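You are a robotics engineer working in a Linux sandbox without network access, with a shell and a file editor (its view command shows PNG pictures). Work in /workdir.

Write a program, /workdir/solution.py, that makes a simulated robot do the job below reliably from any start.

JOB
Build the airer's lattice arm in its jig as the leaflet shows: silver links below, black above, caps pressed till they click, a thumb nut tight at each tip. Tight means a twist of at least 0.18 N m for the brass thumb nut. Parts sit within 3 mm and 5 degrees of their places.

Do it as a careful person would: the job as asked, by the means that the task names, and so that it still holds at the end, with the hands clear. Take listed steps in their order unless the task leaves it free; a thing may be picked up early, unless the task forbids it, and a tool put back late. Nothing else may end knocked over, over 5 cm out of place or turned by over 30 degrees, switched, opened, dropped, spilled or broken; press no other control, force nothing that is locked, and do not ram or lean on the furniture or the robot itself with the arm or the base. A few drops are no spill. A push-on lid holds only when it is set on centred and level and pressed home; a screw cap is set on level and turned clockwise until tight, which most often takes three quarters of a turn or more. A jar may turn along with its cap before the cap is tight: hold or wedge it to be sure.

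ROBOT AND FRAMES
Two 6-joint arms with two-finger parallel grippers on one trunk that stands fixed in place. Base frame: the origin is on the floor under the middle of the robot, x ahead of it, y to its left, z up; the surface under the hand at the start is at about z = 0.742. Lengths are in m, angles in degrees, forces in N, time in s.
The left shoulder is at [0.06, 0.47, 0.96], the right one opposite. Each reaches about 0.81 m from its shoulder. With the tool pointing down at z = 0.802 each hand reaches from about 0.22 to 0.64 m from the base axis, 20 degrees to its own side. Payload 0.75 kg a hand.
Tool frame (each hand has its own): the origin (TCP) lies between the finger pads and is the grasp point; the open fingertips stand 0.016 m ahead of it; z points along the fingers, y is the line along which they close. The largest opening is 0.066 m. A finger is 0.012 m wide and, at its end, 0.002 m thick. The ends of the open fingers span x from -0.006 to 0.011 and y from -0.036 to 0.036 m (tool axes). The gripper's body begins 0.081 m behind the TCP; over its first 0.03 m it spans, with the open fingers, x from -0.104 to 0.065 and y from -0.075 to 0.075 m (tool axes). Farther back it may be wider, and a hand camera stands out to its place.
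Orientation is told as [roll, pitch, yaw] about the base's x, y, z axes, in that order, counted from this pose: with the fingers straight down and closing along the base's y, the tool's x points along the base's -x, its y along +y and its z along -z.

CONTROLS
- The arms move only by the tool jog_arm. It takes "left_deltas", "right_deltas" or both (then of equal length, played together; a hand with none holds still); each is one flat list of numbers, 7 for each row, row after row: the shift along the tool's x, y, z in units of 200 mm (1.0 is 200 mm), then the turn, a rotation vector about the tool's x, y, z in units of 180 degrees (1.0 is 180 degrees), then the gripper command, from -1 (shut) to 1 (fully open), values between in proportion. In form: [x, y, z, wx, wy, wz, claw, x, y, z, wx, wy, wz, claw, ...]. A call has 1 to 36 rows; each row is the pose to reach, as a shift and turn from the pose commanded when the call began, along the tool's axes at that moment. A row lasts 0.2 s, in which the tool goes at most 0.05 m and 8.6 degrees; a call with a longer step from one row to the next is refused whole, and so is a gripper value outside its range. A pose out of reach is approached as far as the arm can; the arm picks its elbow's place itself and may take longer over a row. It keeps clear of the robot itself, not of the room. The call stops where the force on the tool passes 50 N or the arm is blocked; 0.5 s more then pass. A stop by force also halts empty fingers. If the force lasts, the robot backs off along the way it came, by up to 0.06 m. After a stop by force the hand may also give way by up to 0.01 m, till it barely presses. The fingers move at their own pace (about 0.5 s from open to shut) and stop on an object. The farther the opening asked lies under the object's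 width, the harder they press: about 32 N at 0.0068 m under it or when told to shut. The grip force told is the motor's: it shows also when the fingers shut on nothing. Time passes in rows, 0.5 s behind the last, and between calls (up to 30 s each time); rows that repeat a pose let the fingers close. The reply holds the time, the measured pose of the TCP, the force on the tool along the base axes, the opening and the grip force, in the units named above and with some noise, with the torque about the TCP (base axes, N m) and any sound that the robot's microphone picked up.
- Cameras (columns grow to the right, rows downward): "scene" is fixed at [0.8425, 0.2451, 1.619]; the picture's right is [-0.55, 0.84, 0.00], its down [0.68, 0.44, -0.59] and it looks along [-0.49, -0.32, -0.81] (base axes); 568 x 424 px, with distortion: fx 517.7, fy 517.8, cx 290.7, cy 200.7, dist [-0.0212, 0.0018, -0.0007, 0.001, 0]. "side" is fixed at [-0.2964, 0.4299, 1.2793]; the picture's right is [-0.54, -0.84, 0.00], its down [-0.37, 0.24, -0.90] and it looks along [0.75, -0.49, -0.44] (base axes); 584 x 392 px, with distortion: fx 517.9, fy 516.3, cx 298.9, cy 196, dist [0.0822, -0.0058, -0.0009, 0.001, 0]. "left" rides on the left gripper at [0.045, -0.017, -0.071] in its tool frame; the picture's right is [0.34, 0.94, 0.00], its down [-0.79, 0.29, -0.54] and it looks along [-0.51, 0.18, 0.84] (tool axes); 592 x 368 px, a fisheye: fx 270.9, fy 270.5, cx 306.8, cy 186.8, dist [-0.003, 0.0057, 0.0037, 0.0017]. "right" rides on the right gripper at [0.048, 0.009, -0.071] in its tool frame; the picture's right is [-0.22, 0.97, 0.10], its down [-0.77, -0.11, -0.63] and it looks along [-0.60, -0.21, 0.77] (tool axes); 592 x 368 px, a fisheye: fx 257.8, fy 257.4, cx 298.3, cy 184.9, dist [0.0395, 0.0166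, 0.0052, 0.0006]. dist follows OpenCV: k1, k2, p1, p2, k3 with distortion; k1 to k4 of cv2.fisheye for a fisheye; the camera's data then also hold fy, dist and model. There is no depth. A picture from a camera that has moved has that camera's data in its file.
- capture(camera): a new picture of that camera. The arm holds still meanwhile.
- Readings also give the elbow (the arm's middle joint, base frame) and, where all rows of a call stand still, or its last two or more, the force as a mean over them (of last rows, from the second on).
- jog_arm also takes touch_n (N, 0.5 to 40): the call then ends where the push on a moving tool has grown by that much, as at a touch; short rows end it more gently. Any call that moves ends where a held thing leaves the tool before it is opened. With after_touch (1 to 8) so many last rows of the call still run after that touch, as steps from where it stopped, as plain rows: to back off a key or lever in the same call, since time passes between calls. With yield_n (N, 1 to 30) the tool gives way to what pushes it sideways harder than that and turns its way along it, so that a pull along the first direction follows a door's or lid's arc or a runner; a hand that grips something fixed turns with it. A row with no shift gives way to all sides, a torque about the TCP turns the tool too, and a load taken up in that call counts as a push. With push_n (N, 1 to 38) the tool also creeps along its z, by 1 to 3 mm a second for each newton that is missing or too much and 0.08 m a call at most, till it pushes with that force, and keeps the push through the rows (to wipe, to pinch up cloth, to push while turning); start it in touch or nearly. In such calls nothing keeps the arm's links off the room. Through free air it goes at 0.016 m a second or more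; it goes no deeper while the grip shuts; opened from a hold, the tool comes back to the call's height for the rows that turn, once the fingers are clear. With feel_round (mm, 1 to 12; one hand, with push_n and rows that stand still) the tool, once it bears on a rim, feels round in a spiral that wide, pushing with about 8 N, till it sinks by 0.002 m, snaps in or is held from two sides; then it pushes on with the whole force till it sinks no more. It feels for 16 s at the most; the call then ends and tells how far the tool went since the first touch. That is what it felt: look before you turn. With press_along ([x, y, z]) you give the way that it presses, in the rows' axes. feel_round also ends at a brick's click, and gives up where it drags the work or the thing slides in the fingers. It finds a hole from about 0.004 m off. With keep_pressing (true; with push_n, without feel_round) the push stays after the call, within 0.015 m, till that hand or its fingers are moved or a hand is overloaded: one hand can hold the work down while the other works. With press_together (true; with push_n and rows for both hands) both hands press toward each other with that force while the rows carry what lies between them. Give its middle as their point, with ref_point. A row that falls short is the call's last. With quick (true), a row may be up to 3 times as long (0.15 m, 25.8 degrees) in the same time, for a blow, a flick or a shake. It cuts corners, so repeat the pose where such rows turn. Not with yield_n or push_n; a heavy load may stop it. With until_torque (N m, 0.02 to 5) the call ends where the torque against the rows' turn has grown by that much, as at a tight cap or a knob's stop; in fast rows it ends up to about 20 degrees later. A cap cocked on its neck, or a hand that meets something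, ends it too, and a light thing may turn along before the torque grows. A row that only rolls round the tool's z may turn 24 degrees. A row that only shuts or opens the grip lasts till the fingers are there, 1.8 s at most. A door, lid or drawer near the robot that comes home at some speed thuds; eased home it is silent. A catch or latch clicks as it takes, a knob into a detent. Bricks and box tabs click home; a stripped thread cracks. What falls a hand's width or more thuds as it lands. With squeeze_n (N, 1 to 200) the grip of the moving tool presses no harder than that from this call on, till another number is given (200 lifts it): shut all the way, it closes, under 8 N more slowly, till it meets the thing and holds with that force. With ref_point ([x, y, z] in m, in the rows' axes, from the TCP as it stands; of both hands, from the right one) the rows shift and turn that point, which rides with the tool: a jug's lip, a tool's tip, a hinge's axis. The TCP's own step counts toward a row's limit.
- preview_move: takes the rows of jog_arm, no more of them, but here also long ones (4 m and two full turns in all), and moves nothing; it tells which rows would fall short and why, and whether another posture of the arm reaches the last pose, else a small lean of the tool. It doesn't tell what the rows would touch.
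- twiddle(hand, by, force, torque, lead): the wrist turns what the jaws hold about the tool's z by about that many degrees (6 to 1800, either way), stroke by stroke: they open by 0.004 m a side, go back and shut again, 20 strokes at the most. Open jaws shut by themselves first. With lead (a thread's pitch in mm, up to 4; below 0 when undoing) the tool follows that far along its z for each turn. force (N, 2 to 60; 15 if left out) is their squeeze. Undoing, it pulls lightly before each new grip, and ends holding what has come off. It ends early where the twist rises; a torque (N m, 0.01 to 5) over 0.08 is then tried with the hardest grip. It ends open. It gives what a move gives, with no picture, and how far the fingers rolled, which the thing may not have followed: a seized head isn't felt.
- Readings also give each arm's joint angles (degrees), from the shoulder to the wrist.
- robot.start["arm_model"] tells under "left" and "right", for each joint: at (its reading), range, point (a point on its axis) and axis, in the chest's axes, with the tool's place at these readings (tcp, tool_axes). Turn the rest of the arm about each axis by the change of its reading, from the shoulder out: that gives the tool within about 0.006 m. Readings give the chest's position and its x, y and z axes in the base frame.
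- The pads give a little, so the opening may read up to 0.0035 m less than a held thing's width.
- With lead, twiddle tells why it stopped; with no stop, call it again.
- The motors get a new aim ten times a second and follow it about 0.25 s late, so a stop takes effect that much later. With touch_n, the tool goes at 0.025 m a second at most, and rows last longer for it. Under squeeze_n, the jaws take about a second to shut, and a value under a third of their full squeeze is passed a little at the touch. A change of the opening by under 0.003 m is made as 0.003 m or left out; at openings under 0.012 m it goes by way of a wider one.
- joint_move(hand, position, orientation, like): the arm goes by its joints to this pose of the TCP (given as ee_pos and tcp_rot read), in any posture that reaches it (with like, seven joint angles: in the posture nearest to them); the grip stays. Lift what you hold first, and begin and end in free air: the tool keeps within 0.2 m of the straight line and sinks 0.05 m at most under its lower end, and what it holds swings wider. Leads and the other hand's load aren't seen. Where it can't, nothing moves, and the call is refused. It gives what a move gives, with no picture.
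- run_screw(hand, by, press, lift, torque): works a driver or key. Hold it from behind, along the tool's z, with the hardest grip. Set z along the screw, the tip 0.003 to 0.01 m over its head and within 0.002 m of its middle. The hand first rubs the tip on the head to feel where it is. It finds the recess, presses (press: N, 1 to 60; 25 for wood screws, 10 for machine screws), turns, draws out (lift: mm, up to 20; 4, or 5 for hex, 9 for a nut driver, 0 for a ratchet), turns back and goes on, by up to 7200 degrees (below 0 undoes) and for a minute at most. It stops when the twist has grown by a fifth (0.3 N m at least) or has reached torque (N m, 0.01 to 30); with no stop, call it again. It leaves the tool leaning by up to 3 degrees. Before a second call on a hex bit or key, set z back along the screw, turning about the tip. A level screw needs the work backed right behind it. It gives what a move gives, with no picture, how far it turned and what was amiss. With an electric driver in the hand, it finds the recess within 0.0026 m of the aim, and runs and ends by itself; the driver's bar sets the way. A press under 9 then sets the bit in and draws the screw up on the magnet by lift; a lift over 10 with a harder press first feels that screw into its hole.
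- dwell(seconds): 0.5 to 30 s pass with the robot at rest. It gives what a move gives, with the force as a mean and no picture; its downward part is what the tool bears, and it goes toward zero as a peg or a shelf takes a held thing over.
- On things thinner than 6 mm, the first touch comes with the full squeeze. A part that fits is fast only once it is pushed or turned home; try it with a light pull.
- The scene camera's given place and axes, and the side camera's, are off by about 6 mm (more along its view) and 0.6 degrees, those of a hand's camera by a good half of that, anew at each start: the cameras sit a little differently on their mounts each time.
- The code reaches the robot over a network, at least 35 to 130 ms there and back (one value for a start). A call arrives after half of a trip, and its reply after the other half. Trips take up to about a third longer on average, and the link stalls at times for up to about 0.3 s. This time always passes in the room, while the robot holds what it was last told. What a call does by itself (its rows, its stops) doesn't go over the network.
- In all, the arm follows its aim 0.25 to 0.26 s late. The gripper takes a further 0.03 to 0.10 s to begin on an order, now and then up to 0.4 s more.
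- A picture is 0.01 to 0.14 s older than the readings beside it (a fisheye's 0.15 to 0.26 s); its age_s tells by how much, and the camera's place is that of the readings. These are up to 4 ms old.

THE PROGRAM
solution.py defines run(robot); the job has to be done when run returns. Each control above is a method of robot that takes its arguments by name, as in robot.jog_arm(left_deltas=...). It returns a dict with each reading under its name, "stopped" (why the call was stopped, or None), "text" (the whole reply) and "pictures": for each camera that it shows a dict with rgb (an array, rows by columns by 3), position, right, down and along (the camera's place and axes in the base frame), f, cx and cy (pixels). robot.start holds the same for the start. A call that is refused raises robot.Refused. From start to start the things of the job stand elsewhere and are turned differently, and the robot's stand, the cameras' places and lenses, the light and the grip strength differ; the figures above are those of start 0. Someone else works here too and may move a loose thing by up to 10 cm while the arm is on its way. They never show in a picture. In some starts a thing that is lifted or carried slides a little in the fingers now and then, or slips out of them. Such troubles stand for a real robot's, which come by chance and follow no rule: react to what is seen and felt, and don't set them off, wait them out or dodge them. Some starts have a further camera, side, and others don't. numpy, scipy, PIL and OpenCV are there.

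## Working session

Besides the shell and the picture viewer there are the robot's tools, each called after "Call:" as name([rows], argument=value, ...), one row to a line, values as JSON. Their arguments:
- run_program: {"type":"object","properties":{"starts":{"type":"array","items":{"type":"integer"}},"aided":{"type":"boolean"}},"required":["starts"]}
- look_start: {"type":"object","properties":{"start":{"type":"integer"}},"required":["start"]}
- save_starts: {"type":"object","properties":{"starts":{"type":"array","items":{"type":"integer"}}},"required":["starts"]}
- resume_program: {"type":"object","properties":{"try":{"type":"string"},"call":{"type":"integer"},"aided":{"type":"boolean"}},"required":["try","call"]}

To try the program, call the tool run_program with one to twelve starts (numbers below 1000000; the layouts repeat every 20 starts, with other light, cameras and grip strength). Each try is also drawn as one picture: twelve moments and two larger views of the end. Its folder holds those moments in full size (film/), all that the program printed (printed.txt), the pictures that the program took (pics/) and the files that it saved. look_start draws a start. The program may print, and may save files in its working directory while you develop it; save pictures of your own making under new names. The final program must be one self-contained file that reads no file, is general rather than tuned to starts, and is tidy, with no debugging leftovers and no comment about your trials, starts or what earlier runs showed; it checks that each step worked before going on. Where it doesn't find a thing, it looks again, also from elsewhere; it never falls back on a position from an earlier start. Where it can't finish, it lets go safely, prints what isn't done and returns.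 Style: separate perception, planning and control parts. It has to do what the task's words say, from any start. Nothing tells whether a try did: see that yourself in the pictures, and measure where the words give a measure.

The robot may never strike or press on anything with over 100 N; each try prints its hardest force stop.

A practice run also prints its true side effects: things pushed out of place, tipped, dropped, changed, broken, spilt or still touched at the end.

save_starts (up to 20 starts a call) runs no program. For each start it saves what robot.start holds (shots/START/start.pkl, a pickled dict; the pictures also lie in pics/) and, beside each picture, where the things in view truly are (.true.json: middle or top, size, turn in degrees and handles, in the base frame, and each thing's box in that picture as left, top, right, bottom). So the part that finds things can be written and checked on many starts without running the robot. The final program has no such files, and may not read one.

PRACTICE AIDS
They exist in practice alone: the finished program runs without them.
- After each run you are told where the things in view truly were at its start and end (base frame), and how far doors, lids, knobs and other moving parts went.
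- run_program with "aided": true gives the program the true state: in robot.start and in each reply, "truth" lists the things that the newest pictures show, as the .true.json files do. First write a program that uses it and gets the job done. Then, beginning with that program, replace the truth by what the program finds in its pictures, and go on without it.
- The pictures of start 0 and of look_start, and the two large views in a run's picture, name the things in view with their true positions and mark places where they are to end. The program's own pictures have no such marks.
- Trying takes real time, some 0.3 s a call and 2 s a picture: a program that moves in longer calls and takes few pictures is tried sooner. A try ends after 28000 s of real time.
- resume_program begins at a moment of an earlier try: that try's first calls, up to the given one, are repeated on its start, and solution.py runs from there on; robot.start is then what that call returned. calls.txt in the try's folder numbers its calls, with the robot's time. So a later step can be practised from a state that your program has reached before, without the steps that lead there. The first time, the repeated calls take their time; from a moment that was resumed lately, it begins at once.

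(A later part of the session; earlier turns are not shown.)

```bash
cd /workdir && cat src/24_things.py src/30_plan.py
```

```text
# =============================================================================
# Perception: the board and the things on it
# =============================================================================

class Board:
    """The wooden board under the jig, with the rails of its two racks."""

    USUAL = np.array([-0.165, 0.113, 0.4])
    THICKNESS = 11.8 * MM
    RAIL_HEIGHT = 14 * MM

    def __init__(self, views, jig):
        self.jig, self.top = jig, JIG.ground * jig.scale
        self.table, self.rack = self.top - self.THICKNESS, self.top + self.RAIL_HEIGHT
        chosen = [(view, view.shows(self._edges(self.USUAL).points)) for view in views]
        fit = Fit(lambda x: [(view.picture, self._edges(self.USUAL + x)[shown].placed(view.into))
                             for view, shown in chosen if shown.any()], [8 * MM] * 3, (14, 6, 2))
        self.near, self.far, self.half = self.USUAL + fit.x
        self.rails = [Prism((0.85 * self.near, y), (0.36 * self.far, y), 3 * MM, self.top, self.rack)
                      for y in self.half * np.array([-0.816, -0.713, 0.713, 0.816])]

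    def _edges(self, sizes):
        near, far, half = sizes
        corners = np.c_[[far, near, near, far, far], [half, half, -half, -half, half], [self.top] * 5]
        return Edges.join([Edges.line(a, b, np.cross(unit(b - a), UP), -BLUE, 40)
                           for a, b in zip(corners, corners[1:])])

    def beyond(self, points):
        """How far points lie outside the board's edge."""
        x, y = points[..., 0], points[..., 1]
        return np.max([self.near - x, x - self.far, abs(y) - self.half], 0)

    def beyond_jig(self, points):
        return np.max(abs(points[..., :2]) - JIG.half[:2] * self.jig.scale, -1)

    def level(self, points):
        """The height of the jig's plate, the board or the table under the points."""
        return np.select([self.beyond_jig(points) < 0, self.beyond(points) < 0], [0.0, self.top], self.table)

    def wood(self, view):
        """How the bare board looks in a view."""
        points = grid(np.arange(self.near, self.far, 0.008), np.arange(-self.half, self.half, 0.008), [self.top])
        points = points[(self.beyond_jig(points) > 0) & view.shows(points)]
        return np.median(view.looks(points), 0) if len(points) > 20 else qualities(np.array([135, 108, 73]))

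    def likeness(self, shape, view):
        """A picture of how much the view's colours are the shape's; hidden parts are undecided."""
        like = shape.likeness(qualities(view.picture.rgb), self.wood(view))
        return np.float32(np.where(view.picture.usable, like, UNDECIDED))


UNDECIDED = 0.4


class Sighting:
    """A thing's pose fitted to views, starting from a guess and its doubt along the given axes."""

    def __init__(self, guess, views, others, doubt, reaches=((8, 4), (3, 2)), axes=None):
        frame = Pose(guess.middle, axes)

        def pose(x):
            return frame @ Pose().nudged(x) @ frame.inverse() @ guess.pose

        self.thing, self.step = guess, np.zeros(6)
        self.count, self.share, self.last_share = 0, 0, 1
        for stage in reaches:
            seen = [(view, view.edges_of(self.thing, others)) for view in views]
            last = len(seen[-1][1])
            seen = [(view, edges) for view, edges in seen if len(edges)]
            if not seen:
                return
            fit = Fit(lambda x: [(view.picture, edges.placed(view.into @ pose(x), guess.scale))
                                 for view, edges in seen], doubt, stage, self.step)
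            self.thing, self.step = Thing(guess.shape, pose(fit.x), guess.scale, [view for view, _ in seen]), fit.x
        self.count, self.share = fit.count, fit.share
        if last > 12:
            self.last_share = fit.agrees[-last:].mean()

    @property
    def score(self):
        return self.count * self.share ** 2


def glimpses(shape, view, board, level):
    """Rough poses at which a view shows the shape's colour and size, the likeliest first."""
    cell, scale = 2 * MM, board.jig.scale
    xs, ys = np.arange(-0.26, 0.14, cell), np.arange(-0.48, 0.48, cell)
    points = grid(xs, ys, [level + shape.height * scale / 2]).reshape(len(xs), len(ys), 3)
    like = sample(board.likeness(shape, view), view.pixels(points)) - UNDECIDED
    like *= unit(view.camera.p - points)[..., 2] > 0.55
    reach = int((shape.joints[-1, 0] + shape.radius) * scale / cell) + 5
    offsets = grid(*[np.arange(-reach, reach + 1) * cell] * 2).reshape(2 * reach + 1, -1, 2)
    yaws = np.arange(0, 180 if shape.is_link else 1, 3) * DEG
    scores = []
    for yaw in yaws:
        beyond = Thing(shape, Pose(R=rot_z(yaw)), scale).distance(offsets)
        inside, around = (np.float32(mask / mask.sum()) for mask in (beyond < -MM, abs(beyond - 5 * MM) < 3 * MM))
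        scores.append(cv2.filter2D(like, -1, inside) - cv2.filter2D(np.maximum(like, 0), -1, around) * 0.8)
    scores, turns = np.max(scores, 0), yaws[np.argmax(scores, 0)]
    while scores.max() > 0.2:
        best = np.unravel_index(scores.argmax(), scores.shape)
        thing = Thing(shape, Pose(np.r_[points[best][:2], level], rot_z(turns[best])), scale, [view])
        thing.glimpse = scores.max()  # dbg
        yield thing
        scores[thing.distance(points) < 6 * MM] = 0


def along_sight(thing, level):
    """The thing on another level, where it looks the same in its first view."""
    ray = thing.middle - thing.views[0].camera.p
    return thing.at(thing.pose.shifted(ray * (level - thing.pose.p[2]) / ray[2]))


def on_its_colour(guess, views, board):
    """The thing moved, mainly along the first view's sight, to where all views show its colour."""
    maps = [cv2.GaussianBlur(board.likeness(guess.shape, view), (0, 0), 2) for view in views]
    covariance = np.diag(spread(3, 3, 7 if guess.shape.is_link else 0.1, 3) ** 2)
    ray = unit(guess.middle - views[0].camera.p)
    covariance[:3, :3] += np.outer(ray, ray) * (15 * MM) ** 2
    step = seek(lambda points, _: sum(sample(like, view.pixels(points)).sum(-1) for like, view in zip(maps, views)),
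                guess.core(), guess.middle, covariance)
    moved = guess.at(guess.pose.shifted(step[:3])).turned(rot(step[3:]))
    unrolled = rot_z(moved.pose.yaw) @ rot_y(-np.arcsin(moved.pose.R[2, 0]) * guess.shape.is_link)
    return moved.turned(unrolled @ moved.pose.R.T)


def stud_evidence(link, view):
    """How much brassier the top of the stud is than that of the pin."""
    tops = link.point([np.r_[pin.a, pin.high - depth * MM] for pin in link.shape.pins for depth in (1, 3, 5)])
    pin, stud = (view.looks(tops) @ BRASS).reshape(2, 3).mean(1)
    return (stud - pin) * view.shows(tops).all()


def bore_evidence(cap, view):
    """Positive if the end that faces the camera is the cap's foot and has a bore, or its top and has none."""
    facing = unit(view.camera.p - cap.middle) @ cap.pose.R[:, 2]
    centre = cap.shape.height * UP * (facing > 0)
    inner, ring = (cap.point(Edges.arc(centre, radius * MM, LIGHT, 12).points) for radius in (1, 4.8))
    darkness = np.median(view.looks(ring) @ LIGHT) - np.min(view.looks(inner) @ LIGHT)
    return -facing * np.clip(darkness - 0.3, -0.3, 0.3) * (abs(facing) > 0.25 and view.shows(inner).all())


def right_way_round(thing):
    """The thing turned end over end if its views tell so."""
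    if thing.shape.has_stud and sum(stud_evidence(thing, view) for view in thing.views) < 0:
        return thing.turned(rot(np.pi * thing.pose.R[:, 2]))
    if (thing.shape is CAP and sum(bore_evidence(thing, view) for view in thing.views) < 0
            or thing.shape is NUT and thing.pose.tilt > 90 * DEG):
        return thing.turned(rot(np.pi * thing.pose.R[:, 1]))
    return thing


class Bench:
    """What is known of the kit: which things lie loose, and which sit in the arm."""

    KIT = {LONG_SILVER: 2, SHORT_SILVER: 2, LONG_BLACK: 2, SHORT_BLACK: 2, CAP: 8, NUT: 2}

    def __init__(self, board):
        self.board, self.loose, self.fitted = board, [], []

    @property
    def things(self):
        return self.loose + self.fitted

    def others(self, thing):
        return [other for other in self.things if other is not thing]

    def missing(self, shape):
        return self.KIT[shape] - sum(thing.shape is shape for thing in self.things)

    def forget(self, thing):
        self.loose, self.fitted = ([other for other in group if other is not thing]
                                   for group in (self.loose, self.fitted))

    def leads(self, shape, view):
        """Where a view shows the shape's colour apart from the known things."""
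        return glimpses(shape, view.without(self.things), self.board,
                        self.board.rack if shape.is_link else self.board.top)

    def colour_share(self, thing, view):
        """How much of the thing's colour a view shows in its place."""
        like = self.board.likeness(thing.shape, view.without(self.others(thing)))
        return sample(like, view.pixels(thing.core())).mean()

    def note_level_things(self, shape, views):
        """Notes the things that the first view shows lying level on the rack, the board or the table."""
        for lead in itertools.islice(self.leads(shape, views[0]), self.missing(shape)):
            guesses = [lead] if shape.is_link else [
                guess for guess in (lead, along_sight(lead, self.board.table))
                if abs(self.board.level(guess.middle + grid([-3 * MM, 3 * MM], [0], [0])) - guess.bottom).min() < MM]
            sightings = [Sighting(guess, views, self.things, spread(4, 1 if shape.is_link else 0.4, 0.1, 4))
                         for guess in guesses]
            best = max(sightings, key=lambda sighting: sighting.score, default=None)
            dbg('lead', shape.name, ps(lead.pose), round(lead.glimpse, 2), [(s.count, round(s.share, 2), len(s.thing.views), ps(s.thing.pose)) for s in sightings])
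            if best and best.share > 0.78 and best.count > 15 and self.colour_share(best.thing, views[0]) > 0.6:
                self.loose.append(right_way_round(best.thing))

    def identify(self, guess, views):
        """The thing near the guess, however it lies, from close views; None if it isn't there."""
        shape, known = guess.shape, self.things
        rough = on_its_colour(guess, [view.without(known) for view in views], self.board)
        if shape.is_link:
            sightings = [Sighting(start, views, known, spread(2, 3, 3, 2) * [1, 1, 1, 3, 1, 1], axes=start.pose.R)
                         for start in (guess, rough)]
        else:
            turns = grid([0], [0]), grid(np.arange(0, 360, 40), [50]), grid(np.arange(0, 180, 30), [90])
            sightings = [Sighting(rough.turned(rot_z(azimuth) @ rot_y(tilt)), views, known, spread(2, 2, 12, 12),
                                  ((5, 3), (3,), (2,))) for azimuth, tilt in np.concatenate(turns) * DEG]
        best = max(sightings, key=lambda sighting: sighting.score)
        level = self._levelled(best.thing, views)
        dbg('identify', shape.name, [(s.count, round(s.share, 2), ps(s.thing.pose)) for s in (sightings[0], best, level)])
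        best = level if level.score > 0.85 * best.score else best
        if best.share < 0.6 or best.count < 30 or np.mean([self.colour_share(best.thing, v) for v in views]) < 0.45:
            return None
        return right_way_round(best.thing)

    def _levelled(self, thing, views):
        """A sighting of the thing as lying level, and on the ground if that is near."""
        level = thing.turned(rot_z(thing.pose.yaw) @ thing.pose.R.T)
        drop = level.bottom - self.board.level(level.middle)
        grounded = abs(drop) < 3 * MM
        return Sighting(level.at(level.pose.raised(-drop * grounded)), views, self.things,
                        spread(1, 0.4 if grounded else 2, 0.1, 1), ((3, 2),))

    def confirm(self, thing, view):
        """Whether a new view shows the thing where it was; if so, its pose is made finer."""
        sighting = Sighting(thing, thing.views + [view], self.others(thing), spread(1, 0.3, 0.2, 1), ((4, 2), (2,)))
        dbg('confirm', thing.shape.name, sighting.count, round(sighting.share, 2), round(sighting.last_share, 2), sighting.step[:3] * 1e3, sighting.step[3:] / DEG)
        if sighting.last_share < 0.6 or sighting.share < 0.65 or right_way_round(sighting.thing) is not sighting.thing:
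            return False
        thing.pose, thing.views = sighting.thing.pose, sighting.thing.views
        return True

    def review(self, view):
        """Forgets the things that a view should show and doesn't."""
        for thing in self.things:
            in_view = unit(view.camera.p - thing.middle)[2] > 0.55 and view.shows(thing.core()).any()
            if in_view and self.colour_share(thing, view) < 0.2:
                dbg('GONE', thing.shape.name, ps(thing.pose), thing in self.fitted)
                self.forget(thing)


# =============================================================================
# Planning
# =============================================================================

CRUISE = 52 * MM


def pointing(position, heading, lean):
    """The tool with its fingers down, their tips leaning toward the heading and its camera behind."""
    return Pose(position, rot_z(heading) @ rot_y(np.pi - lean))


def pinch(point, heading, lean, depth, across=(Fingers.FRONT + Fingers.BACK) / 2):
    """The tool with the point between its pads and its fingertips' lowest corner depth below that."""
    tool = pointing(point, heading, lean)
    corner = Fingers.FRONT if lean > 0 else Fingers.BACK
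    behind = (depth - (corner - across) * np.sin(lean)) / np.cos(lean)
    return tool @ Pose((-across, 0, behind - Fingers.END))


def above(tool, along=0):
    """The tool drawn up till its fingertips clear all that is on the bench, straight up or along its axis."""
    way = -tool.R[:, 2] if along else UP
    return tool.shifted(way * max(0, CRUISE - tool(Fingers.END * UP)[2]) / way[2])


def seat(shape, crossings, scale):
    """The thing as it is to sit in the finished arm."""
    first, last = node(crossings[0]), node(crossings[-1])
    height = JIG.seat
    if not isinstance(shape, SilverLink):
        height += SilverLink.washer_top + (0 if shape.is_link else BlackLink.height)
    yaw = np.arctan2(last[1] - first[1], last[0] - first[0])
    return Thing(shape, Pose(((first + last) / 2 + height * UP) * scale, rot_z(yaw)), scale)


class Obstacles:
    """All that stands on the bench, for telling how much room there is."""

    def __init__(self, board, things):
        self.board = board
        solids = board.rails + [solid for thing in [board.jig, *things] for solid in thing.solids()]
        self.a, self.b, self.radius, self.high = (np.array([getattr(solid, name) for solid in solids])
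                                                  for name in ("a", "b", "radius", "high"))

    def room(self, points):
        """For each point, the distance from the nearest solid."""
        beside = segment_distance(points[..., None, :2], self.a, self.b) - self.radius
        return np.maximum(beside, points[..., None, 2] - self.high).min(-1)


# One hand takes the thing with the grip and brings it to the goal.
Transfer = namedtuple("Transfer", "cost side grip thing goal")
NO_WAY = Transfer(np.inf, None, None, None, None)


class Planner:
    """Chooses hands and grips."""

    PLAY = 5 * MM
    LEANS = np.arange(0, 36, 5) * DEG

    def __init__(self, calibration):
        self.calibration = calibration

    @classmethod
    def opening(cls, thing):
        return 2 * (thing.shape.radius * thing.scale + cls.PLAY)

    def strain(self, side, tool):
        """How awkward a pose is for an arm; infinite if it can't work there."""
        _, _, elbow, twist, pitch, roll = abs(self.calibration.joints(side, tool.raised(0.03))) / DEG
        if elbow < 36 or twist > 100 or not 15 < pitch < 105 or roll > 165:
            return np.inf
        return (max(0, 65 - elbow) / 15) ** 2 + (roll / 130) ** 2 + (twist / 60) ** 2

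    def viewpoints(self, thing, side, taken):
        """The hand and pose for a close look at a thing from another side than the views taken."""
        point, length = thing.middle, thing.pose.R[:, 0]
        options = []
        for hand, heading, lean in itertools.product(SIDES, np.arange(0, 360, 20) * DEG, self.LEANS[::2]):
            tool = above(pointing(point, heading, lean) @ Pose((-0.008, 0, -0.085 if thing.shape.is_link else -0.06)), 1)
            ray = unit(point - tool(self.calibration.mounts[hand].p))
            apart = min((norm(ray - unit(point - view.camera.p)) for view in taken), default=norm(ray + UP))
            cost = self.strain(hand, tool) + (hand != side) - 8 * min(apart, 0.8)
            options.append((cost + 5 * abs(ray @ length) * thing.shape.is_link, hand, tool))
        cost, hand, tool = min(options, key=lambda option: option[0])
        return (hand, tool) if cost < np.inf else None

    def grips(self, side, thing):
        """The ways to take a thing, as a cost and the tool's pose in the thing's frame."""
        shape, scale = thing.shape, thing.scale
        middle = shape.height * scale / 2
        if shape is NUT:
            return [(0, pinch(middle * UP, 0, 0, middle - 3.5 * MM))]
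        if shape is CAP:
            return [((lean / (15 * DEG)) ** 2, pinch(middle * UP, 0, lean, middle - 2.5 * MM)) for lean in self.LEANS]
        grips, end = [], shape.joints[-1, 0] * scale
        for inset, heading, lean in grid(np.arange(20, 46, 5) * MM, [0, np.pi][:1 + shape.has_stud], self.LEANS):
            point = ((inset * scale - end) * np.cos(heading), 0, middle)
            grip = pinch(point, heading, lean, middle + 3 * MM + 3 * MM * np.sin(lean))
            near_end = grip.inverse()([(-(end + 11 * MM) * np.cos(heading), 0, middle)])
            cost = (lean / (20 * DEG)) ** 2 + ((inset - 37 * MM) / (15 * MM)) ** 2
            grips.append((cost + 4 * (not self.calibration.in_sight(side, near_end)), grip))
        return grips

    def stance(self, side, thing, grip, obstacles):
        """The best use of a grip, as a cost and the thing, turned by one of its symmetries."""
        options = [thing.at(thing.pose @ Pose(R=rot_z(turn))) for turn in thing.shape.symmetries]
        outline = Fingers.outline(self.opening(thing))
        best = np.inf, None
        for cost, option in sorted(((self.strain(side, o.pose @ grip), o) for o in options), key=lambda o: o[0]):
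            if cost >= best[0]:
                break
            room = obstacles.room((option.pose @ grip)(outline)).min()
            cost += (max(0, 4 * MM - room) / (1.5 * MM)) ** 2
            if cost < best[0]:
                best = cost, option
        return best

    def ways(self, thing, obstacles):
        """All the ways in which a hand can hold a thing where it is."""
        ways = []
        for side in SIDES:
            for cost, grip in self.grips(side, thing):
                more, turned = self.stance(side, thing, grip, obstacles)
                if turned:
                    ways.append(Transfer(cost + more, side, grip, turned, turned))
        return sorted(ways, key=lambda way: way.cost)

    def transfer(self, ways, goal, obstacles):
        """The best of these ways to bring the thing to a goal."""
        best = NO_WAY
        for way in ways:
            if way.cost < best.cost:
                more, turned = self.stance(way.side, goal, way.grip, obstacles)
                if way.cost + more < best.cost:
                    best = way._replace(cost=way.cost + more, goal=turned)
        return best

    def free_spots(self, thing, obstacles, count):
        """Level places with room for the thing where both arms reach well, the best first."""
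        board, base = obstacles.board, self.calibration.base()
        yaws = np.arange(0, 360, 15) * DEG if thing.shape.is_link else [0]
        spots = grid(np.arange(board.near, 0.03, 0.008), np.arange(-0.2, 0.2, 0.012), yaws)
        rim = thing.shape.body.rim(GREY, 6 * MM).points * thing.scale
        rims = np.array([Pose((x, y, board.top), rot_z(yaw))(rim) for x, y, yaw in spots])
        from_jig = board.beyond_jig(rims)
        level = np.minimum(-board.beyond(rims).max(1) - 4 * MM, np.maximum(from_jig.min(1), -from_jig.max(1)))
        spots, rims = spots[level > 2 * MM], rims[level > 2 * MM]
        room = np.array([obstacles.room(points).min() for points in rims])
        reach = np.max([norm(spots[:, :2] - base(arm.shoulder)[:2]) for arm in self.calibration.arms.values()], 0)
        crowding = (np.maximum(0, 14 * MM - room) / (4 * MM)) ** 2
        rank = crowding + np.maximum(0, reach - 0.56) / 0.03 + np.random.default_rng(0).random(len(spots))
        for index in [index for index in np.argsort(rank) if room[index] > 3 * MM][:count]:
            x, y, yaw = spots[index]
            height = board.level(spots[index]) - thing.shape.foot * thing.scale
            yield crowding[index], thing.at(Pose((x, y, height), rot_z(yaw)))

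    def relay(self, ways, goal, obstacles):
        """The best move to a free spot from which a hand can take the thing on to the goal."""
        onward, best = self.ways(goal, obstacles)[:30], NO_WAY
        for cost, spot in self.free_spots(goal, obstacles, 80):
            cost += self.transfer(onward, spot, obstacles).cost
            if cost < best.cost:
                first = self.transfer(ways[:30], spot, obstacles)
                if cost + first.cost < best.cost:
                    best = first._replace(cost=cost + first.cost)
        return best
```

```bash
cd /workdir && cat src/40_control.py && cat rec.py mk.sh ed.py
```

```text
# =============================================================================
# Control
# =============================================================================

class Interrupted(Failed):
    """A call ended before its last row."""


class Friction:
    """How far a joint's command has to lie from where the joint is to come to rest."""

    FORWARD = np.array([0.13, -0.25, 0.05, 0.16, 0.2, 0.18]) * DEG
    BACKWARD = np.array([-0.13, -2.6, -0.75, -0.16, -0.2, -0.18]) * DEG
    SCATTER = np.array([0.07, 0.07, 0.17, 0.14, 0.16, 0.2]) * DEG

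    def __init__(self, arm):
        self.arm = arm
        self.forward, self.backward = self.FORWARD.copy(), self.BACKWARD.copy()
        self.drift = np.zeros(6)

    def lead(self, q, ways):
        """The lead at posture q for joints that go forward (1) or backward (-1), or stay (0)."""
        _, points, axes = self.arm.frames(q)
        upper, fore, tool = np.cross([unit(points[2] - points[1]), axes[3], axes[5]], -UP)
        sag = -DEG * np.array([0, (1.2 * upper + 0.8 * fore + 0.16 * tool) @ axes[1] - 1.6,
                               (1.2 * fore + 0.24 * tool) @ axes[2] - 1.08,
                               0.55 * tool @ axes[3], 0.45 * tool @ axes[4], 0])
        resting = np.maximum((self.forward + self.backward) / 2, self.forward - 0.6 * DEG)
        return sag + self.drift + np.select([ways > 0, ways < 0], [self.forward, self.backward], resting)

    def learn(self, before, after, aim, ways):
        """Takes in how the joints came to rest after a free move."""
        surplus = np.clip(aim - after - self.lead(after, ways), -0.5 * DEG, 0.5 * DEG)
        moved = (after - before) * ways > 0.06 * DEG
        surplus *= moved | (surplus * ways > 0)
        self.drift = 0.8 * self.drift + 0.3 * surplus
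        self.forward += 0.1 * surplus * (ways > 0) + 0.01 * (self.FORWARD - self.forward)
        self.backward += 0.1 * surplus * (ways < 0) + 0.01 * (self.BACKWARD - self.backward)


class Hand:
    """Moves one hand to true poses, making up for the joints' friction and sag."""

    STIFFNESS = np.array([43, 265, 227, 78, 37, 10.4])

    def __init__(self, robot, side, calibration):
        self.robot, self.side, self.calibration = robot, side, calibration
        self.arm = calibration.arms[side]
        self.friction = Friction(self.arm)
        self.claw = 1.0
        self.trim = Pose()
        self._read(robot.start)
        self.aim, self.aim_known = self.joints, False

    @property
    def pose(self):
        return self.trim @ self.calibration.tool(self.side, self.joints)

    def seen_at(self, pose):
        """Corrects the hand's pose, for moves nearby, by what its camera showed."""
        self.trim = pose @ self.calibration.tool(self.side, self.joints).inverse()

    def _posture(self, pose):
        return self.calibration.joints(self.side, self.trim.inverse() @ pose)

    def _rates(self, focus):
        return jacobian(lambda turns: (self.pose @ Pose(focus)).step_to(
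            self.trim @ self.calibration.tool(self.side, self.joints + turns) @ Pose(focus)), np.zeros(6), [1e-5] * 6)[1]

    def _read(self, reply):
        self.joints = self.arm.read_joints(reply)
        self.opening = reply[self.side + "_gripper_width"]
        self.force = np.array(reply[self.side + "_force"])
        self.moment = np.array(reply[self.side + "_moment"])
        self.text = reply["text"]

    def _lose_aim(self):
        self.aim, self.aim_known = self.joints + self.friction.lead(self.joints, np.zeros(6)), False

    def _regain_aim(self):
        """Makes the commanded pose known again by an absolute move on the spot."""
        pose = self.arm.pose(self.aim)
        angles = Rotation.from_matrix(pose.R @ rot_y(np.pi)).as_euler("xyz", degrees=True)
        try:
            reply = self.robot.joint_move(hand=self.side, position=pose.p.tolist(), orientation=angles.tolist())
        except self.robot.Refused:
            return
        self._read(reply)
        self.aim_known = not reply["stopped"]

    def _play(self, aims, rest=0):
        """Commands these joint angles one after the other, then rests for some rows."""
        rows, last = [], self.aim
        for aim in aims:
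            step = self.arm.pose(last).step_to(self.arm.pose(aim))
            count = int(max(norm(step[:3]) / 0.045, max(norm(step[3:]), *abs(aim - last)) / (8 * DEG))) + 1
            rows += list(np.linspace(last, aim, count + 1)[1:])
            last = aim
        rows += [last] * rest
        for first in range(0, len(rows), 36):
            start, deltas = self.arm.pose(self.aim).inverse(), []
            for aim in rows[first:first + 36]:
                step = start @ self.arm.pose(aim)
                deltas += np.round(np.r_[step.p / 0.2, rotvec(step.R) / np.pi, self.claw], 8).tolist()
            reply = self.robot.jog_arm(**{self.side + "_deltas": deltas})
            self._read(reply)
            self.aim = aim
            if reply["stopped"] or "out of reach" in reply["text"]:
                self._lose_aim()
                raise Interrupted(f"the {self.side} hand was stopped: {reply['stopped'] or 'out of reach'}")

    def _follow(self, path, rest):
        """Takes the joints along a path of postures."""
        aims, last, ways = [], self.joints, np.zeros(6)
        turned_at = self.joints
        for q in path:
            new = np.where(abs(q - last) > 0.03 * DEG, np.sign(q - last), ways)
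            turned_at = np.where(new != ways, last, turned_at)
            if not aims:
                aims.append(last + self.friction.lead(last, new))
            aims.append(q + self.friction.lead(q, new))
            last, ways = q, new
        self._play(aims, rest)
        self.friction.learn(turned_at, self.joints, self.aim, ways * (abs(last - turned_at) > 0.5 * DEG))

    def travel(self, goal):
        """Goes through free air to a pose, turning about the vertical the way that the wrist allows."""
        if not self.aim_known:
            self._regain_aim()
        self.trim = Pose()
        start, turns = self.pose, self._posture(goal) - self.joints
        by_joints = turns[0] - turns[5]
        yaw = by_joints + wrap(Pose(R=goal.R @ start.R.T).yaw - by_joints)
        tilt = rotvec(rot_z(-yaw) @ goal.R @ start.R.T)
        count = int(max(norm(goal.p - start.p) / 0.025, np.hypot(yaw, norm(tilt)) / (5 * DEG))) + 2
        shares = (1 - np.cos(np.linspace(0, np.pi, count + 1)[1:])) / 2
        self._follow([self._posture(Pose(start.p + share * (goal.p - start.p),
                                         rot_z(share * yaw) @ rot(share * tilt) @ start.R))
                      for share in shares], rest=2)

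    def glide(self, goal, focus=(0, 0, 0), pace=0.008, rest=1):
        """Moves to a pose so that the focus, a point of the tool, goes in a straight line."""
        start, end = self.pose @ Pose(focus), goal @ Pose(focus)
        step = start.step_to(end)
        count = int(max(norm(step[:3]) / pace, norm(step[3:]) / (4 * DEG))) + 1
        poses = (start.nudged(step * k / count) @ Pose(focus).inverse() for k in range(1, count + 1))
        self._follow([self._posture(pose) for pose in poses], rest)

    def miss(self, goal, focus):
        """The shift of the focus and the turn that are left to a goal."""
        return (self.pose @ Pose(focus)).step_to(goal @ Pose(focus))

    def nudge(self, miss, focus, tolerance, free=True):
        """One small move, by those joints that make up most of the miss for the least scatter."""
        rates = self._rates(focus) / tolerance[:, None]
        wanted = miss / tolerance
        best, turns = np.inf, None
        for chosen in grid(*[[0, 1]] * 6)[1:]:
            part = rates * chosen
            trial = np.linalg.solve(part.T @ part + np.eye(6) / (4 * DEG) ** 2, part.T @ wanted)
            cost = np.sum((part @ trial - wanted) ** 2) + np.sum((part * Friction.SCATTER) ** 2)
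            if cost < best:
                best, turns = cost, trial
        before, ways = self.joints, np.sign(turns)
        self._play([before + turns + self.friction.lead(before, ways)])
        if free:
            self.friction.learn(before, self.joints, self.aim, ways)

    def settle(self, goal, focus, tolerance, tries=20):
        """Nudges until the miss is within the tolerance, which widens slowly; tells if it got there."""
        for attempt in range(tries):
            miss = self.miss(goal, focus)
            share = miss / tolerance
            dbg('  settle',miss[:3]*1e3,miss[3:]/DEG)
            if max(norm(share[:2]), abs(share[2:]).max()) < 1 + 0.6 * attempt / tries:
                return True
            self.nudge(miss, focus, tolerance)
        return False

    def sink(self, goal, focus, tolerance, stride=2.5 * MM):
        """Goes down toward a goal in short steps until something bears the hand; tells the height left."""
        stalls, miss = 0, self.miss(goal, focus)
        while stalls < 3 and miss[2] < 1.5 * MM:
            before = miss[2]
            miss[2] = -stride * (1 + 0.7 * stalls)
            self.nudge(miss, focus, tolerance, free=False)
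            miss = self.miss(goal, focus)
            dbg('  sink',miss[:3]*1e3,miss[3:]/DEG,self.force)
            stalls = stalls + 1 if miss[2] - before < 0.5 * MM else 0
        return -miss[2]

    def _bearing(self, q, force):
        """The command with which the hand, at posture q, presses down with a force."""
        torques = -self.arm.rates(q, Fingers.END * UP)[2]
        ways = np.sign(torques) * (abs(torques) > 0.03)
        return q + self.friction.lead(q, ways) + force * torques / self.STIFFNESS

    def press(self, pose, force):
        """Presses down at the pose's place and the hand's present height."""
        self._play([self._bearing(self._posture(pose.raised(self.pose.p[2] - pose.p[2])), force)])

    def open_to(self, opening):
        self.claw = float(np.clip(2 * opening / HandCamera.FULL_OPENING - 1, -1, 1))
        self._play([self.aim], rest=2)

    def rest(self):
        self._play([self.aim])



# ---- dev recorder ----
import pickle as _pk, time as _tm, traceback as _tb
np.set_printoptions(precision=2,suppress=True,linewidth=200)
_OUT=open('dev.txt','w')
def dbg(*a): print(f'[{len(Rec.log)-1}]',*a,file=_OUT,flush=True)
class Rec:
    log=[]
    def __init__(s,robot): s.r=robot; s.start=robot.start; s.Refused=robot.Refused; s.log.append(('start',{},robot.start))
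    def __getattr__(s,name):
        def call(**k):
            try: r=getattr(s.r,name)(**k)
            except s.r.Refused as e: dbg('REFUSED',name,e); raise
            s.log.append((name,k,r))
            extra=[l for l in r['text'].split('\n') if not l.startswith(('time_s','left_','right_','chest','taken')) and 'joints allow' not in l]
            if extra or r['stopped']: dbg('TEXT',name,extra,r['stopped'])
            return r
        return call
_run=run
def run(robot):
    try: _run(Rec(robot))
    except Exception: dbg(_tb.format_exc()); print(_tb.format_exc()[-600:])
    finally: dbg('cpu',_tm.process_time()); _pk.dump(Rec.log,open('log.pkl','wb'))
def ps(p): return '(%.1f %.1f %.1f y%.1f t%.1f)'%(*(p.p*1e3),p.yaw/DEG,p.tilt/DEG)
_KEEP={}
def _raw(t): return t and (t.shape.name,t.pose.p,t.pose.R,t.scale)
def keep(v,things,held):
    _KEEP[len(Rec.log)-1]=dict(cam=(v.camera.p,v.camera.R),tool=(v.tool.p,v.tool.R),things=[_raw(t) for t in things],held=_raw(held),usable=np.packbits(v.picture.usable),white=v.picture.white)
    _pk.dump(_KEEP,open('keep.pkl','wb'))
class _P(_pk.Pickler):
    def persistent_id(s,o):
        if isinstance(o,Rec): return 'robot'
        if isinstance(o,type) and globals().get(o.__name__) is o: return o.__name__
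        for n in('JIG','CAP','NUT','LONG_SILVER','SHORT_SILVER','LONG_BLACK','SHORT_BLACK'):
            if o is globals()[n]: return n
def snapshot(J):
    for t in J.fitted: t.views=[]
    for c in J.cameras.values(): c.finger_pictures=[None]*9
    with open(f'snap{len(Rec.log)-1}.pkl','wb') as f: _P(f).dump(J)
    dbg('SNAP')
def restore(robot,path):
    class U(_pk.Unpickler):
        def persistent_load(s,n): return robot if n=='robot' else globals()[n]
    return U(open(path,'rb')).load()
#!/bin/bash
(cat src/[0-4]*.py e9.py; echo "SNAP='$2'"; cat $1 rec.py) > solution.py; python -c "import ast;ast.parse(open('solution.py').read())"
def sub(p,*pairs):
    s=open(p).read()
    for a,b in zip(pairs[::2],pairs[1::2]):
        assert s.count(a)==1,(p,a,s.count(a))
        s=s.replace(a,b)
    open(p,'w').write(s)
```

```bash
cd /workdir && cat e9.py && cat e11.py
```

```text
class Job:
    CRUISE = 0.055
    def __init__(self, robot):
        self.robot=robot; st=robot.start
        views=[View(p,p.told) for p in (Picture(st['pictures'][c]) for c in('scene','side') if c in st['pictures'])]
        self.cal=Calibration({s:ArmModel(s,st) for s in SIDES},find_jig(views,.757))
        self.hands={s:Hand(robot,s,self.cal) for s in SIDES}; self.cameras={s:HandCamera(s,st,self.cal) for s in SIDES}
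        self.things=[]; self.fitted=[]; self.busy=None
        for s in SIDES: self.cameras[s].view(st['pictures'][s],self.hands[s].joints,self.hands[s].opening,())
        for s in SIDES: self.park(s)
        V={}
        for s,g in zip(SIDES,(1,-1)):
            V[s]=[]
            for x,y,z,hd,ln in((-.01,.05,.12,-45,22),(0,.12,.09,-90,15),(.0,.15,.08,45,0),(-.13,.07,.17,0,-6),(-.03,.28,.18,0,-16),(-.04,.34,.14,-90,0)):
                self.use(s).travel(pointing((x,g*y,z),g*hd*DEG,ln*DEG)); V[s].append(self.look(s))
        L,R=V['left'],V['right']; self.board=B=Board(L[3:5]+R[3:5],self.cal.jig)
        for sh,vs,n in((LONG_SILVER,[L[5],L[4]],2),(SHORT_SILVER,[L[5],L[4]],2),(LONG_BLACK,[R[5],R[4]],2),(SHORT_BLACK,[R[5],R[4]],2),(CAP,[R[3],L[3]],8),(CAP,[L[3],R[3]],8),(NUT,[L[4],L[3]],1),(NUT,[R[4],R[3]],1)):
            for g in itertools.islice(glimpses(sh,vs[-1],B,B.top+B.RAIL_HEIGHT*sh.is_link,self.things),n):
                S=Sighting(g,vs,self.things,spread(5,1 if sh.is_link else 5,.1,4)); t=S.thing; t.views=list(vs)
                if S.share<.7: continue
                if sh.has_stud:
                    b=[np.mean(vs[-1].looks(t.point(j+np.outer([.010,.014,.018],UP)))@BRASS) for j in sh.joints]; dbg('stud',b)
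                    if b[0]>b[1]: t.pose=t.pose@Pose(R=rot_z(np.pi))
                self.things.append(t); dbg('found',sh.name,ps(t.pose),S.share)
    def park(self,s):
        g=1 if s=='left' else -1
        self.hands[s].travel(self.cal.base()@pointing((.3,g*.36,.93),-g*20*DEG,0))
    def use(self,s):
        if self.busy not in(None,s): self.park(self.busy)
        self.busy=s; return self.hands[s]
    def look(self,s,held=None):
        h=self.hands[s]; C=self.cameras[s]; v=C.view(self.robot.capture(camera=s)['pictures'][s],h.joints,h.opening,self.things,held); h.seen_at(v.tool)
        d=self.cal.tool(s,h.joints).step_to(v.tool)
        dbg('look',s,C.saw_jig,C.fit.count,round(C.fit.share,2),d[:3]*1e3,d[3:]/DEG); keep(v,self.things,held); return v
    def confirm(self,t,v,doubt=None):
        S=Sighting(t,t.views+[v],[k for k in self.things if k is not t],spread(1,.5,.2,1) if doubt is None else doubt,((4,2),(2,)) if doubt is None else((8,4),(3,2)))
        dbg('confirm',t.shape.name,S.count,round(S.share,2),round(S.last_share,2),S.step[:3]*1e3,S.step[3:]/DEG); t.pose=S.thing.pose; t.views.append(v)
    def track(self,s,held):
        v=self.look(s,held); S=Sighting(held.at(v.tool@held.pose),[v],(),spread(.3,.05,.05,.3),((2.5,2),))
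        dbg('track',S.count,round(S.share,2),S.step[:3]*1e3,S.step[3:]/DEG,'sd',S.doubt[:3]*1e3,S.doubt[3:]/DEG); held.pose=v.tool.inverse()@S.thing.pose
    def above(self,tool): return tool.raised(self.CRUISE-tool(Fingers.END*UP)[2])
    def take(self,t,tr):
        s=tr.side; h=self.use(s); t.pose=tr.thing.pose; focus=tr.grip.inverse()(t.shape.height/2*UP); pad=np.r_[.003,0,.011]
        h.claw=1.0
        h.travel(self.above(t.pose@tr.grip@Pose((.015*t.shape.is_link,0,0)))); self.confirm(t,self.look(s))
        h.open_to(Planner.opening(t)); tool=t.pose@tr.grip
        h.glide(tool.raised(.016)); h.settle(tool.raised(.016),pad,spread(1.2,3,1.5,1.5))
        h.glide(tool.raised(.003),pace=.004); h.settle(tool,pad,spread(.6,.5,1,1))
        P=h.pose.inverse()@t.pose; dbg('before',ps(P)); pt=P(tr.grip(pad)); R=P.R
        if t.shape.is_link: R=R@rot_z(-R[1,0]/R[1,1])
        held=t.at(Pose(pt*[1,0,1],R)@Pose(-tr.grip(pad)))
        h.open_to(0); dbg('shut',h.opening*1e3,2e3*t.shape.radius*t.scale,h.miss(tool,pad)[:3]*1e3)
        self.things.remove(t)
        h.glide(tool.raised(.012),pace=.004); self.track(s,held)
        h.glide(self.above(tool)); dbg('held',ps(held.pose),h.opening*1e3)
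        return held
    def put(self,s,held,goal,entry):
        h=self.hands[s]; tol=spread(.4,1,.8,.35) if held.shape.is_link else spread(.35,1,1.5,10)
        h.travel(self.above(goal.pose@held.pose.inverse()))
        tool=goal.pose@held.pose.inverse()
        h.glide(tool.raised(entry+.007),held.pose.p); self.track(s,held)
        tool=goal.pose@held.pose.inverse(); f=held.pose.p
        h.settle(tool.raised(entry+.004),f,tol*2)
        h.settle(tool.raised(entry+.002),f,tol)
        left=h.sink(tool,f,tol); dbg('left',left*1e3); self.track(s,held)
    def release(self,s,held):
        h=self.hands[s]; t=held.at(h.pose@held.pose); t.views=[]; tool=h.pose
        h.nudge(np.r_[0,0,-1e-5,0,0,0],held.pose.p,spread(.01,.01,.01,.01),False)
        h.open_to(Planner.opening(t)); h.glide(tool.raised(.02),pace=.005); h.claw=1.0; h.glide(self.above(tool)); self.things.append(t)
        self.confirm(t,self.look(s),spread(2,2,1,2)); return t
    def move(self,sh,c,stop=False):
        P=Planner(self.cal); g=seat(sh,c,self.cal.scale)
        if not isinstance(sh,SilverLink):
            pins=np.concatenate([t.point(t.shape.joints) for t in self.fitted if isinstance(t.shape,SilverLink)]); Q=np.array([pins[np.argmin(norm(pins-j))] for j in g.point(sh.joints)])
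            d=Q[-1]-Q[0]; g.pose=Pose(np.r_[Q.mean(0)[:2],g.pose.p[2]],rot_z(np.arctan2(d[1],d[0]))); dbg('pins',((Q-g.point(sh.joints))[:,:2]*1e3).ravel())
        while True:
            opts=[]
            for t in self.things:
                if t.shape is sh and t not in self.fitted:
                    O=Obstacles(self.board,[k for k in self.things if k is not t]); W=P.ways(t,O); tr=P.transfer(W,g,O); opts.append((tr.cost,tr,t,True))
                    if tr.cost>9 and sh.is_link and len(sh.joints)==2: tr=P.relay(W,g,O); opts.append((tr.cost+5,tr,t,False))
            _,tr,t,final=min(opts,key=lambda o:o[0]); dbg('=== PLAN',sh.name,c,tr.side,round(tr.cost,1),'lean',180-tr.grip.tilt/DEG,tr.grip.p*1e3,final,ps(tr.goal.pose))
            held=self.take(t,tr); goal=tr.goal
            entry=0 if not final else (.0052 if isinstance(sh,SilverLink) else .013 if sh is NUT else .0104 if sh is CAP else .017 if sh is SHORT_BLACK else .0144)*g.scale
            if not final and isinstance(sh,BlackLink): entry=.004
            self.put(tr.side,held,goal,entry)
            if stop: return tr.side,held,goal
            t=self.release(tr.side,held); d=goal.pose.step_to(t.pose); dbg('RESULT',d[:3]*1e3,d[3:]/DEG)
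            if final: self.fitted.append(t); return
def run(robot):
    J=Job(robot)
    for sh,c in list(zip([LONG_SILVER]*2+[SHORT_SILVER]*2+[LONG_BLACK]*2+[SHORT_BLACK]*2,SILVER_SEATS+BLACK_SEATS)):
        J.move(sh,c)
    snapshot(J)
def run(robot):
    J=restore(robot,SNAP)
    def state(h,tool,f,tag): m=h.miss(tool,f); dbg(tag,m[:3]*1e3,m[3:]/DEG,h.force,h.moment,round(h.opening*1e3,1))
    def tru(name):
        T=Rec.log[-1][2].get('truth') or []
        for t in (T['things'] if isinstance(T,dict) else T):
            if (name in t['name'] and t['centre'][2]>.775) or 'jig' in t['name']: dbg('   TRUE',t)
    for t in J.things:
        if not t.shape.is_link:
            t.pose=Pose(np.r_[t.pose.p[:2],J.board.level(t.pose.p)]); t.pose=Sighting(t,t.views,[k for k in J.things if k is not t],spread(3,.3,.1,1)).thing.pose
    for c in PIVOTS[:0]:
        s,held,goal=J.move(CAP,[c],True); h=J.hands[s]; tool=h.pose; f=held.pose.p; G=goal.pose@held.pose.inverse()
        if h.opening<.01: J.release(s,held); continue
        for F in range(2,34,4):
            h.press(tool,F); state(h,G,f,F)
            if 'snap' in h.text: break
        h.press(h.pose,2); state(h,G,f,'ease')
        h.open_to(Planner.opening(held)); state(h,G,f,'open')
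        h.glide(tool.raised(.02),pace=.005); h.claw=1.0; h.glide(J.above(tool)); t=held.at(goal.pose); t.views=[]; J.things.append(t); J.fitted.append(t)
        J.confirm(t,J.look(s),spread(.3,3,.5,2)); tru('cap')
    for c in TIPS:
        s,held,goal=J.move(NUT,[c],True); tru('nut'); h=J.hands[s]; G=goal.pose@held.pose.inverse(); f=held.pose.p
        h.press(h.pose,0); state(h,G,f,'ease'); done=False; nut=held.at(Pose(h.pose(f))); grip=Planner(J.cal).grips(s,nut)[0][1]; f=grip.inverse().p
        for stroke in range(12):
            h.open_to(.05)
            q=h.joints.copy(); q[5]=-160*DEG; hd=(J.cal.tool(s,q)@grip.inverse()).yaw
            a=h.aim.copy(); a[5]=q[5]; h._play([a])
            start=Pose(nut.pose.p,rot_z(hd))@grip
            v=J.look(s); S=Sighting(nut.at(Pose(np.r_[goal.pose.p[:2],nut.pose.p[2]])),[v],(),spread(.5,3,.5,1)); tru('nut'); dbg('NUT',ps(S.thing.pose),ps(goal.pose),S.count,S.share,S.doubt[:3]*1e3); nut.pose=Pose(S.thing.pose.p)
            start=Pose(nut.pose.p,rot_z(hd))@grip
            h.settle(start,f,spread(.5,.7,1,5)); h.open_to(0); state(h,start,f,'shut'); a=0
            while h.joints[5]<140*DEG and not done:
                a+=(20 if nut.pose.p[2]-goal.pose.p[2]<.0025 else 40)*DEG; T=Pose(nut.pose.p-UP*a/2/np.pi*MM,rot_z(hd-a))@grip; h.glide(T,f,rest=0); state(h,T,f,'turn %d lag %.2f'%(a/DEG,(h.aim-h.joints)[5]/DEG))
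                done=(h.aim-h.joints)[5]>1.5*DEG
            if done: break
        h.rest(); state(h,T,f,'rest'); h.rest(); state(h,T,f,'rest')
        h.open_to(.05); h.glide(J.above(h.pose)); J.look(s); tru('nut')
    snapshot(J)
```

```bash
cd /workdir && cat dev.py && cat t19.py && ls runs runs/017_start11 && du -sh runs
```

```text
import glob,pickle,sys,json,os
for _f in sorted(glob.glob('/workdir/src/*.py')): exec(compile(open(_f).read(),_f,'exec'))
np.set_printoptions(precision=2,suppress=True,linewidth=200)
def start(i): return pickle.load(open(f'/workdir/shots/{i}/start.pkl','rb'))
def truth(i):
    T={}
    for f in glob.glob(f'/workdir/shots/{i}/pics/*.true.json'):
        for t in json.load(open(f))['things']: T[(t['name'],tuple(t['centre']))]=t
    return list(T.values())
def readpose(r,side): return Pose(r[side+'_ee_pos'],Rotation.from_euler('xyz',r[side+'_tcp_rot'],degrees=True).as_matrix()@np.diag([-1.,1,-1]))
def draw(pic,edges_list,s=2,box=None,g=.7,agrees=None):
    im=(255*(np.clip(pic.rgb[:,:,::-1],0,255)/255.)**g).astype(np.uint8)
    im[pic.usable==0]=im[pic.usable==0]*.6+np.array([40,0,40])
    x0,y0,x1,y1=[int(v) for v in (box if box is not None else (0,0,im.shape[1],im.shape[0]))]
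    im=cv2.warpAffine(im,np.array([[s,0,(.5-x0)*s-.5],[0,s,(.5-y0)*s-.5]],float),(int((x1-x0)*s),int((y1-y0)*s)),flags=cv2.INTER_CUBIC)
    for k,e in enumerate(edges_list):
        uv=(pic.project(e.points if hasattr(e,'points') else e)-[x0,y0]+.5)*s-.5
        for j,(u,v) in enumerate(uv):
            col=[(0,255,0),(0,255,255),(255,0,255),(255,255,0)][k%4]
            if agrees is not None and k==0 and not agrees[j]: col=(0,0,255)
            if abs(u)<5000 and abs(v)<5000: cv2.circle(im,(int(u*16),int(v*16)),14,col,-1,cv2.LINE_AA,4)
    return im
def mont(ims,n,out='/workdir/v/a.png'):
    ims=list(ims); h=max(i.shape[0] for i in ims); w=max(i.shape[1] for i in ims)
    ims=[np.pad(i,((0,h-i.shape[0]),(0,w-i.shape[1]),(0,0))) for i in ims]
    while len(ims)%n: ims.append(ims[0]*0)
    cv2.imwrite(out,np.vstack([np.hstack(ims[i:i+n]) for i in range(0,len(ims),n)]))
def load(run): return pickle.load(open(f'/workdir/runs/{run}/log.pkl','rb'))
def replay_views(run,upto=None):
    """calibration and views (dict call index -> view) of a logged run"""
    L=load(run); st=L[0][2]
    fixed=[View(p,p.told) for p in (Picture(st['pictures'][c]) for c in('scene','side') if c in st['pictures'])]
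    cal=Calibration({s:ArmModel(s,st) for s in SIDES}); cal.rough_jig=find_jig(fixed,.757)
    C={s:HandCamera(s,st,cal) for s in SIDES}; items=[(s,s,st['pictures'][s],st) for s in SIDES]; last=st
    for i,(n,k,r) in enumerate(L[:upto]):
        if n=='capture':
            if k['camera'] in SIDES: items.append((i,k['camera'],r['pictures'][k['camera']],last))
        elif 'left_ee_pos' in r: last=r
    V={}
    for rep in range(2):
        for i,s,d,r in (items[:14] if rep==0 else items):
            V[i]=C[s].view(d,cal.arms[s].read_joints(r),r[s+'_gripper_width'],()); V[i].side=s; V[i].saw=C[s].saw_jig
    return cal,V,L
def ortho(view,frame,x0,x1,y0,y1,z,cell=.001):
    xs=np.arange(x1,x0,-cell); ys=np.arange(y1,y0,-cell); P=frame(grid(xs,ys,[z]).reshape(len(xs),len(ys),3))
    px=view.pixels(P); im=sample(view.picture.rgb,px)*view.picture.shows(px)[...,None]
    return (255*(np.clip(im[:,:,::-1],0,255)/255.)**.7).astype(np.uint8).copy()
SV=(1,2,3,4,5,11,12,13,15,35)
def survey(i):
    cal,V,T=pickle.load(open(f'/workdir/sv/{i}.pkl','rb'))
    for v in V: v.picture.rgb=v.picture.rgb.astype(np.float32)
    return cal,V,T
def tthings(cal,T):
    out=[]
    for t in T:
        sh={'long silver link':LONG_SILVER,'short silver link':SHORT_SILVER,'long black link':LONG_BLACK,'short black link':SHORT_BLACK,'red pivot cap':CAP,'brass thumb nut':NUT}.get(t['name'])
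        if sh: 
            th=Thing(sh,cal.base()@Pose(np.r_[t['centre'][:2],t['foot_top_z'][0]-sh.foot*cal.scale],rot_z(t['yaw']*DEG)),cal.scale); th.t=t; out.append(th)
    return out
def commands(L,side):
    """per call: (index, commanded joints, measured joints, reply)"""
    A=ArmModel(side,L[0][2]); cmd=None; out=[]
    for i,(n,k,r) in enumerate(L):
        if n=='joint_move' and k['hand']==side: cmd=readpose({side+'_ee_pos':k['position'],side+'_tcp_rot':k['orientation']},side)
        elif n=='jog_arm' and side+'_deltas' in k and cmd:
            d=np.array(k[side+'_deltas'][-7:]); cmd=cmd@Pose(d[:3]*.2,rot(d[3:6]*np.pi))
            if r['stopped'] or len(k)>1+('squeeze_n' in k): cmd=None; continue
        else:
            if k.get('hand')==side: cmd=None
            continue
        out.append((i,A.joints(cmd),A.read_joints(r),r))
    return A,out
VERBOSE=[]
def dbg(*a):
    if VERBOSE: print(*a)
SH={s.name:s for s in(CAP,NUT,LONG_SILVER,SHORT_SILVER,LONG_BLACK,SHORT_BLACK)}
def ps(p): return '(%.1f %.1f %.1f y%.1f t%.1f)'%(*(p.p*1e3),p.yaw/DEG,p.tilt/DEG)
class Run:
    def __init__(s,run): s.L=load(run); s.K=pickle.load(open(f'/workdir/runs/{run}/keep.pkl','rb'))
    def __getitem__(s,i):
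        k=s.K[i]; n,kw,r=s.L[i]; p=Picture(r['pictures'][kw['camera']],k['white']); p.usable=np.unpackbits(k['usable'])[:p.usable.size].reshape(p.usable.shape)
        v=View(p,Pose(*k['cam']),Pose(*k['tool'])); T=lambda t:t and Thing(SH[t[0]],Pose(t[1],t[2]),t[3])
        v.things=[T(t) for t in k['things']]; v.held=T(k['held']); v.side=kw['camera']; return v
def show(R,ids,n=3,s=1,zoom=None,marks=True):
    ims=[]
    for i in ids:
        v=R[i]; ts=v.things+([v.held.at(v.tool@v.held.pose)] if v.held else [])
        E=[v.edges_of(t,[k for k in ts if k is not t]).placed(v.into@t.pose,t.scale) for t in ts] if marks else []
        c=v.pixels(v.tool([[.01,0,.012]]))[0]; box=zoom and (c[0]-zoom[0]/2,c[1]-zoom[1]/2,c[0]+zoom[0]/2,c[1]+zoom[1]/2)
        im=draw(v.picture,[Edges.join(E)] if E else [],s,box); cv2.putText(im,str(i),(2,14),0,.5,(0,255,255)); ims.append(im)
    mont(ims,n)
def zoom(v,pt,w=120,h=110,s=3.5,E=(),g=.7):
    c=v.pixels(np.array([pt]))[0]; return draw(v.picture,E,s,(c[0]-w/2,c[1]-h/2,c[0]+w/2,c[1]+h/2),g)
from dev import *
import re,time
for s in (11,12,13,15,35):
    R=Run(f'017_start{s}'); l=[l for l in open(f'runs/017_start{s}/dev.txt') if 'ODD' in l][0]; print('\n==',s,l[l.index("'yaw"):].strip())
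    K=sorted(R.K); V=[R[i] for i in K]; sc=V[-1].things[0].scale; L,Rr=V[:6],V[6:12]
    B=Bench(Board(L[3:5]+Rr[3:5],Thing(JIG,Pose(),sc))); t0=time.time()
    for sh,vs in((LONG_SILVER,[L[4],L[5]]),(SHORT_SILVER,[L[4],L[5]]),(LONG_BLACK,[Rr[4],Rr[5]]),(SHORT_BLACK,[Rr[4],Rr[5]]),(CAP,[L[3],Rr[3],L[4],Rr[4]]),(CAP,[Rr[3],L[3],L[4],Rr[4]]),(NUT,[L[3],L[4]]),(NUT,[Rr[3],Rr[4]])): B.note_level_things(sh,vs)
    print({sh.name:B.missing(sh) for sh in B.KIT},round(time.time()-t0,1),[round(t.pose.tilt/DEG) for t in B.loose if t.shape is CAP])
    print('stud',[[round(stud_evidence(t,v),2) for v in t.views] for t in B.loose if t.shape.has_stud],'bore',[round(sum(bore_evidence(t,v) for v in t.views),2) for t in B.loose if t.shape is CAP])
    p=np.array([float(x) for x in re.search(r'\((\S+) (\S+) (\S+) y',l).groups()])*MM; sh=CAP if 'cap' in l else NUT
    for t in B.loose:
        if norm(t.middle-p)<.02: print('accepted odd',ps(t.pose),B.confirm(t,V[-2])); B.forget(t)
    print('leads',[(ps(g.pose),round(g.glimpse,2)) for v in (L[3],Rr[3]) for g in B.leads(sh,v)])
    vs=[V[-2],V[-1],V[-3]]; g=min(B.leads(sh,vs[0]),key=lambda g:norm(g.middle-p)); VERBOSE.append(1); t0=time.time()
    t=B.identify(g,vs); VERBOSE.clear(); print(round(g.glimpse,2),t and ((t.middle-sh.height/2*UP)*1e3,t.pose.R[:,2],t.pose.tilt/DEG,[round(bore_evidence(t,v),2) for v in vs]),round(time.time()-t0,1))
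runs:
003_start0
004_start0
004_start1
005_start0
006_start0
006_start1
006_start12
007_start0
008_start0
009_start1
009_start11
009_start12
009_start13
009_start15
009_start2
009_start3
009_start35
009_start4
009_start5
010_start0
011_start0
011_start1
011_start4
012_start0
013_start0
014_start0
015_start0
016_start0
017_start11
017_start12
017_start13
017_start15
017_start35

runs/017_start11:
calls.txt
dev.txt
film
film.png
keep.pkl
log.pkl
pics
printed.txt
snap36.pkl
solution.py
1.2G	runs
```

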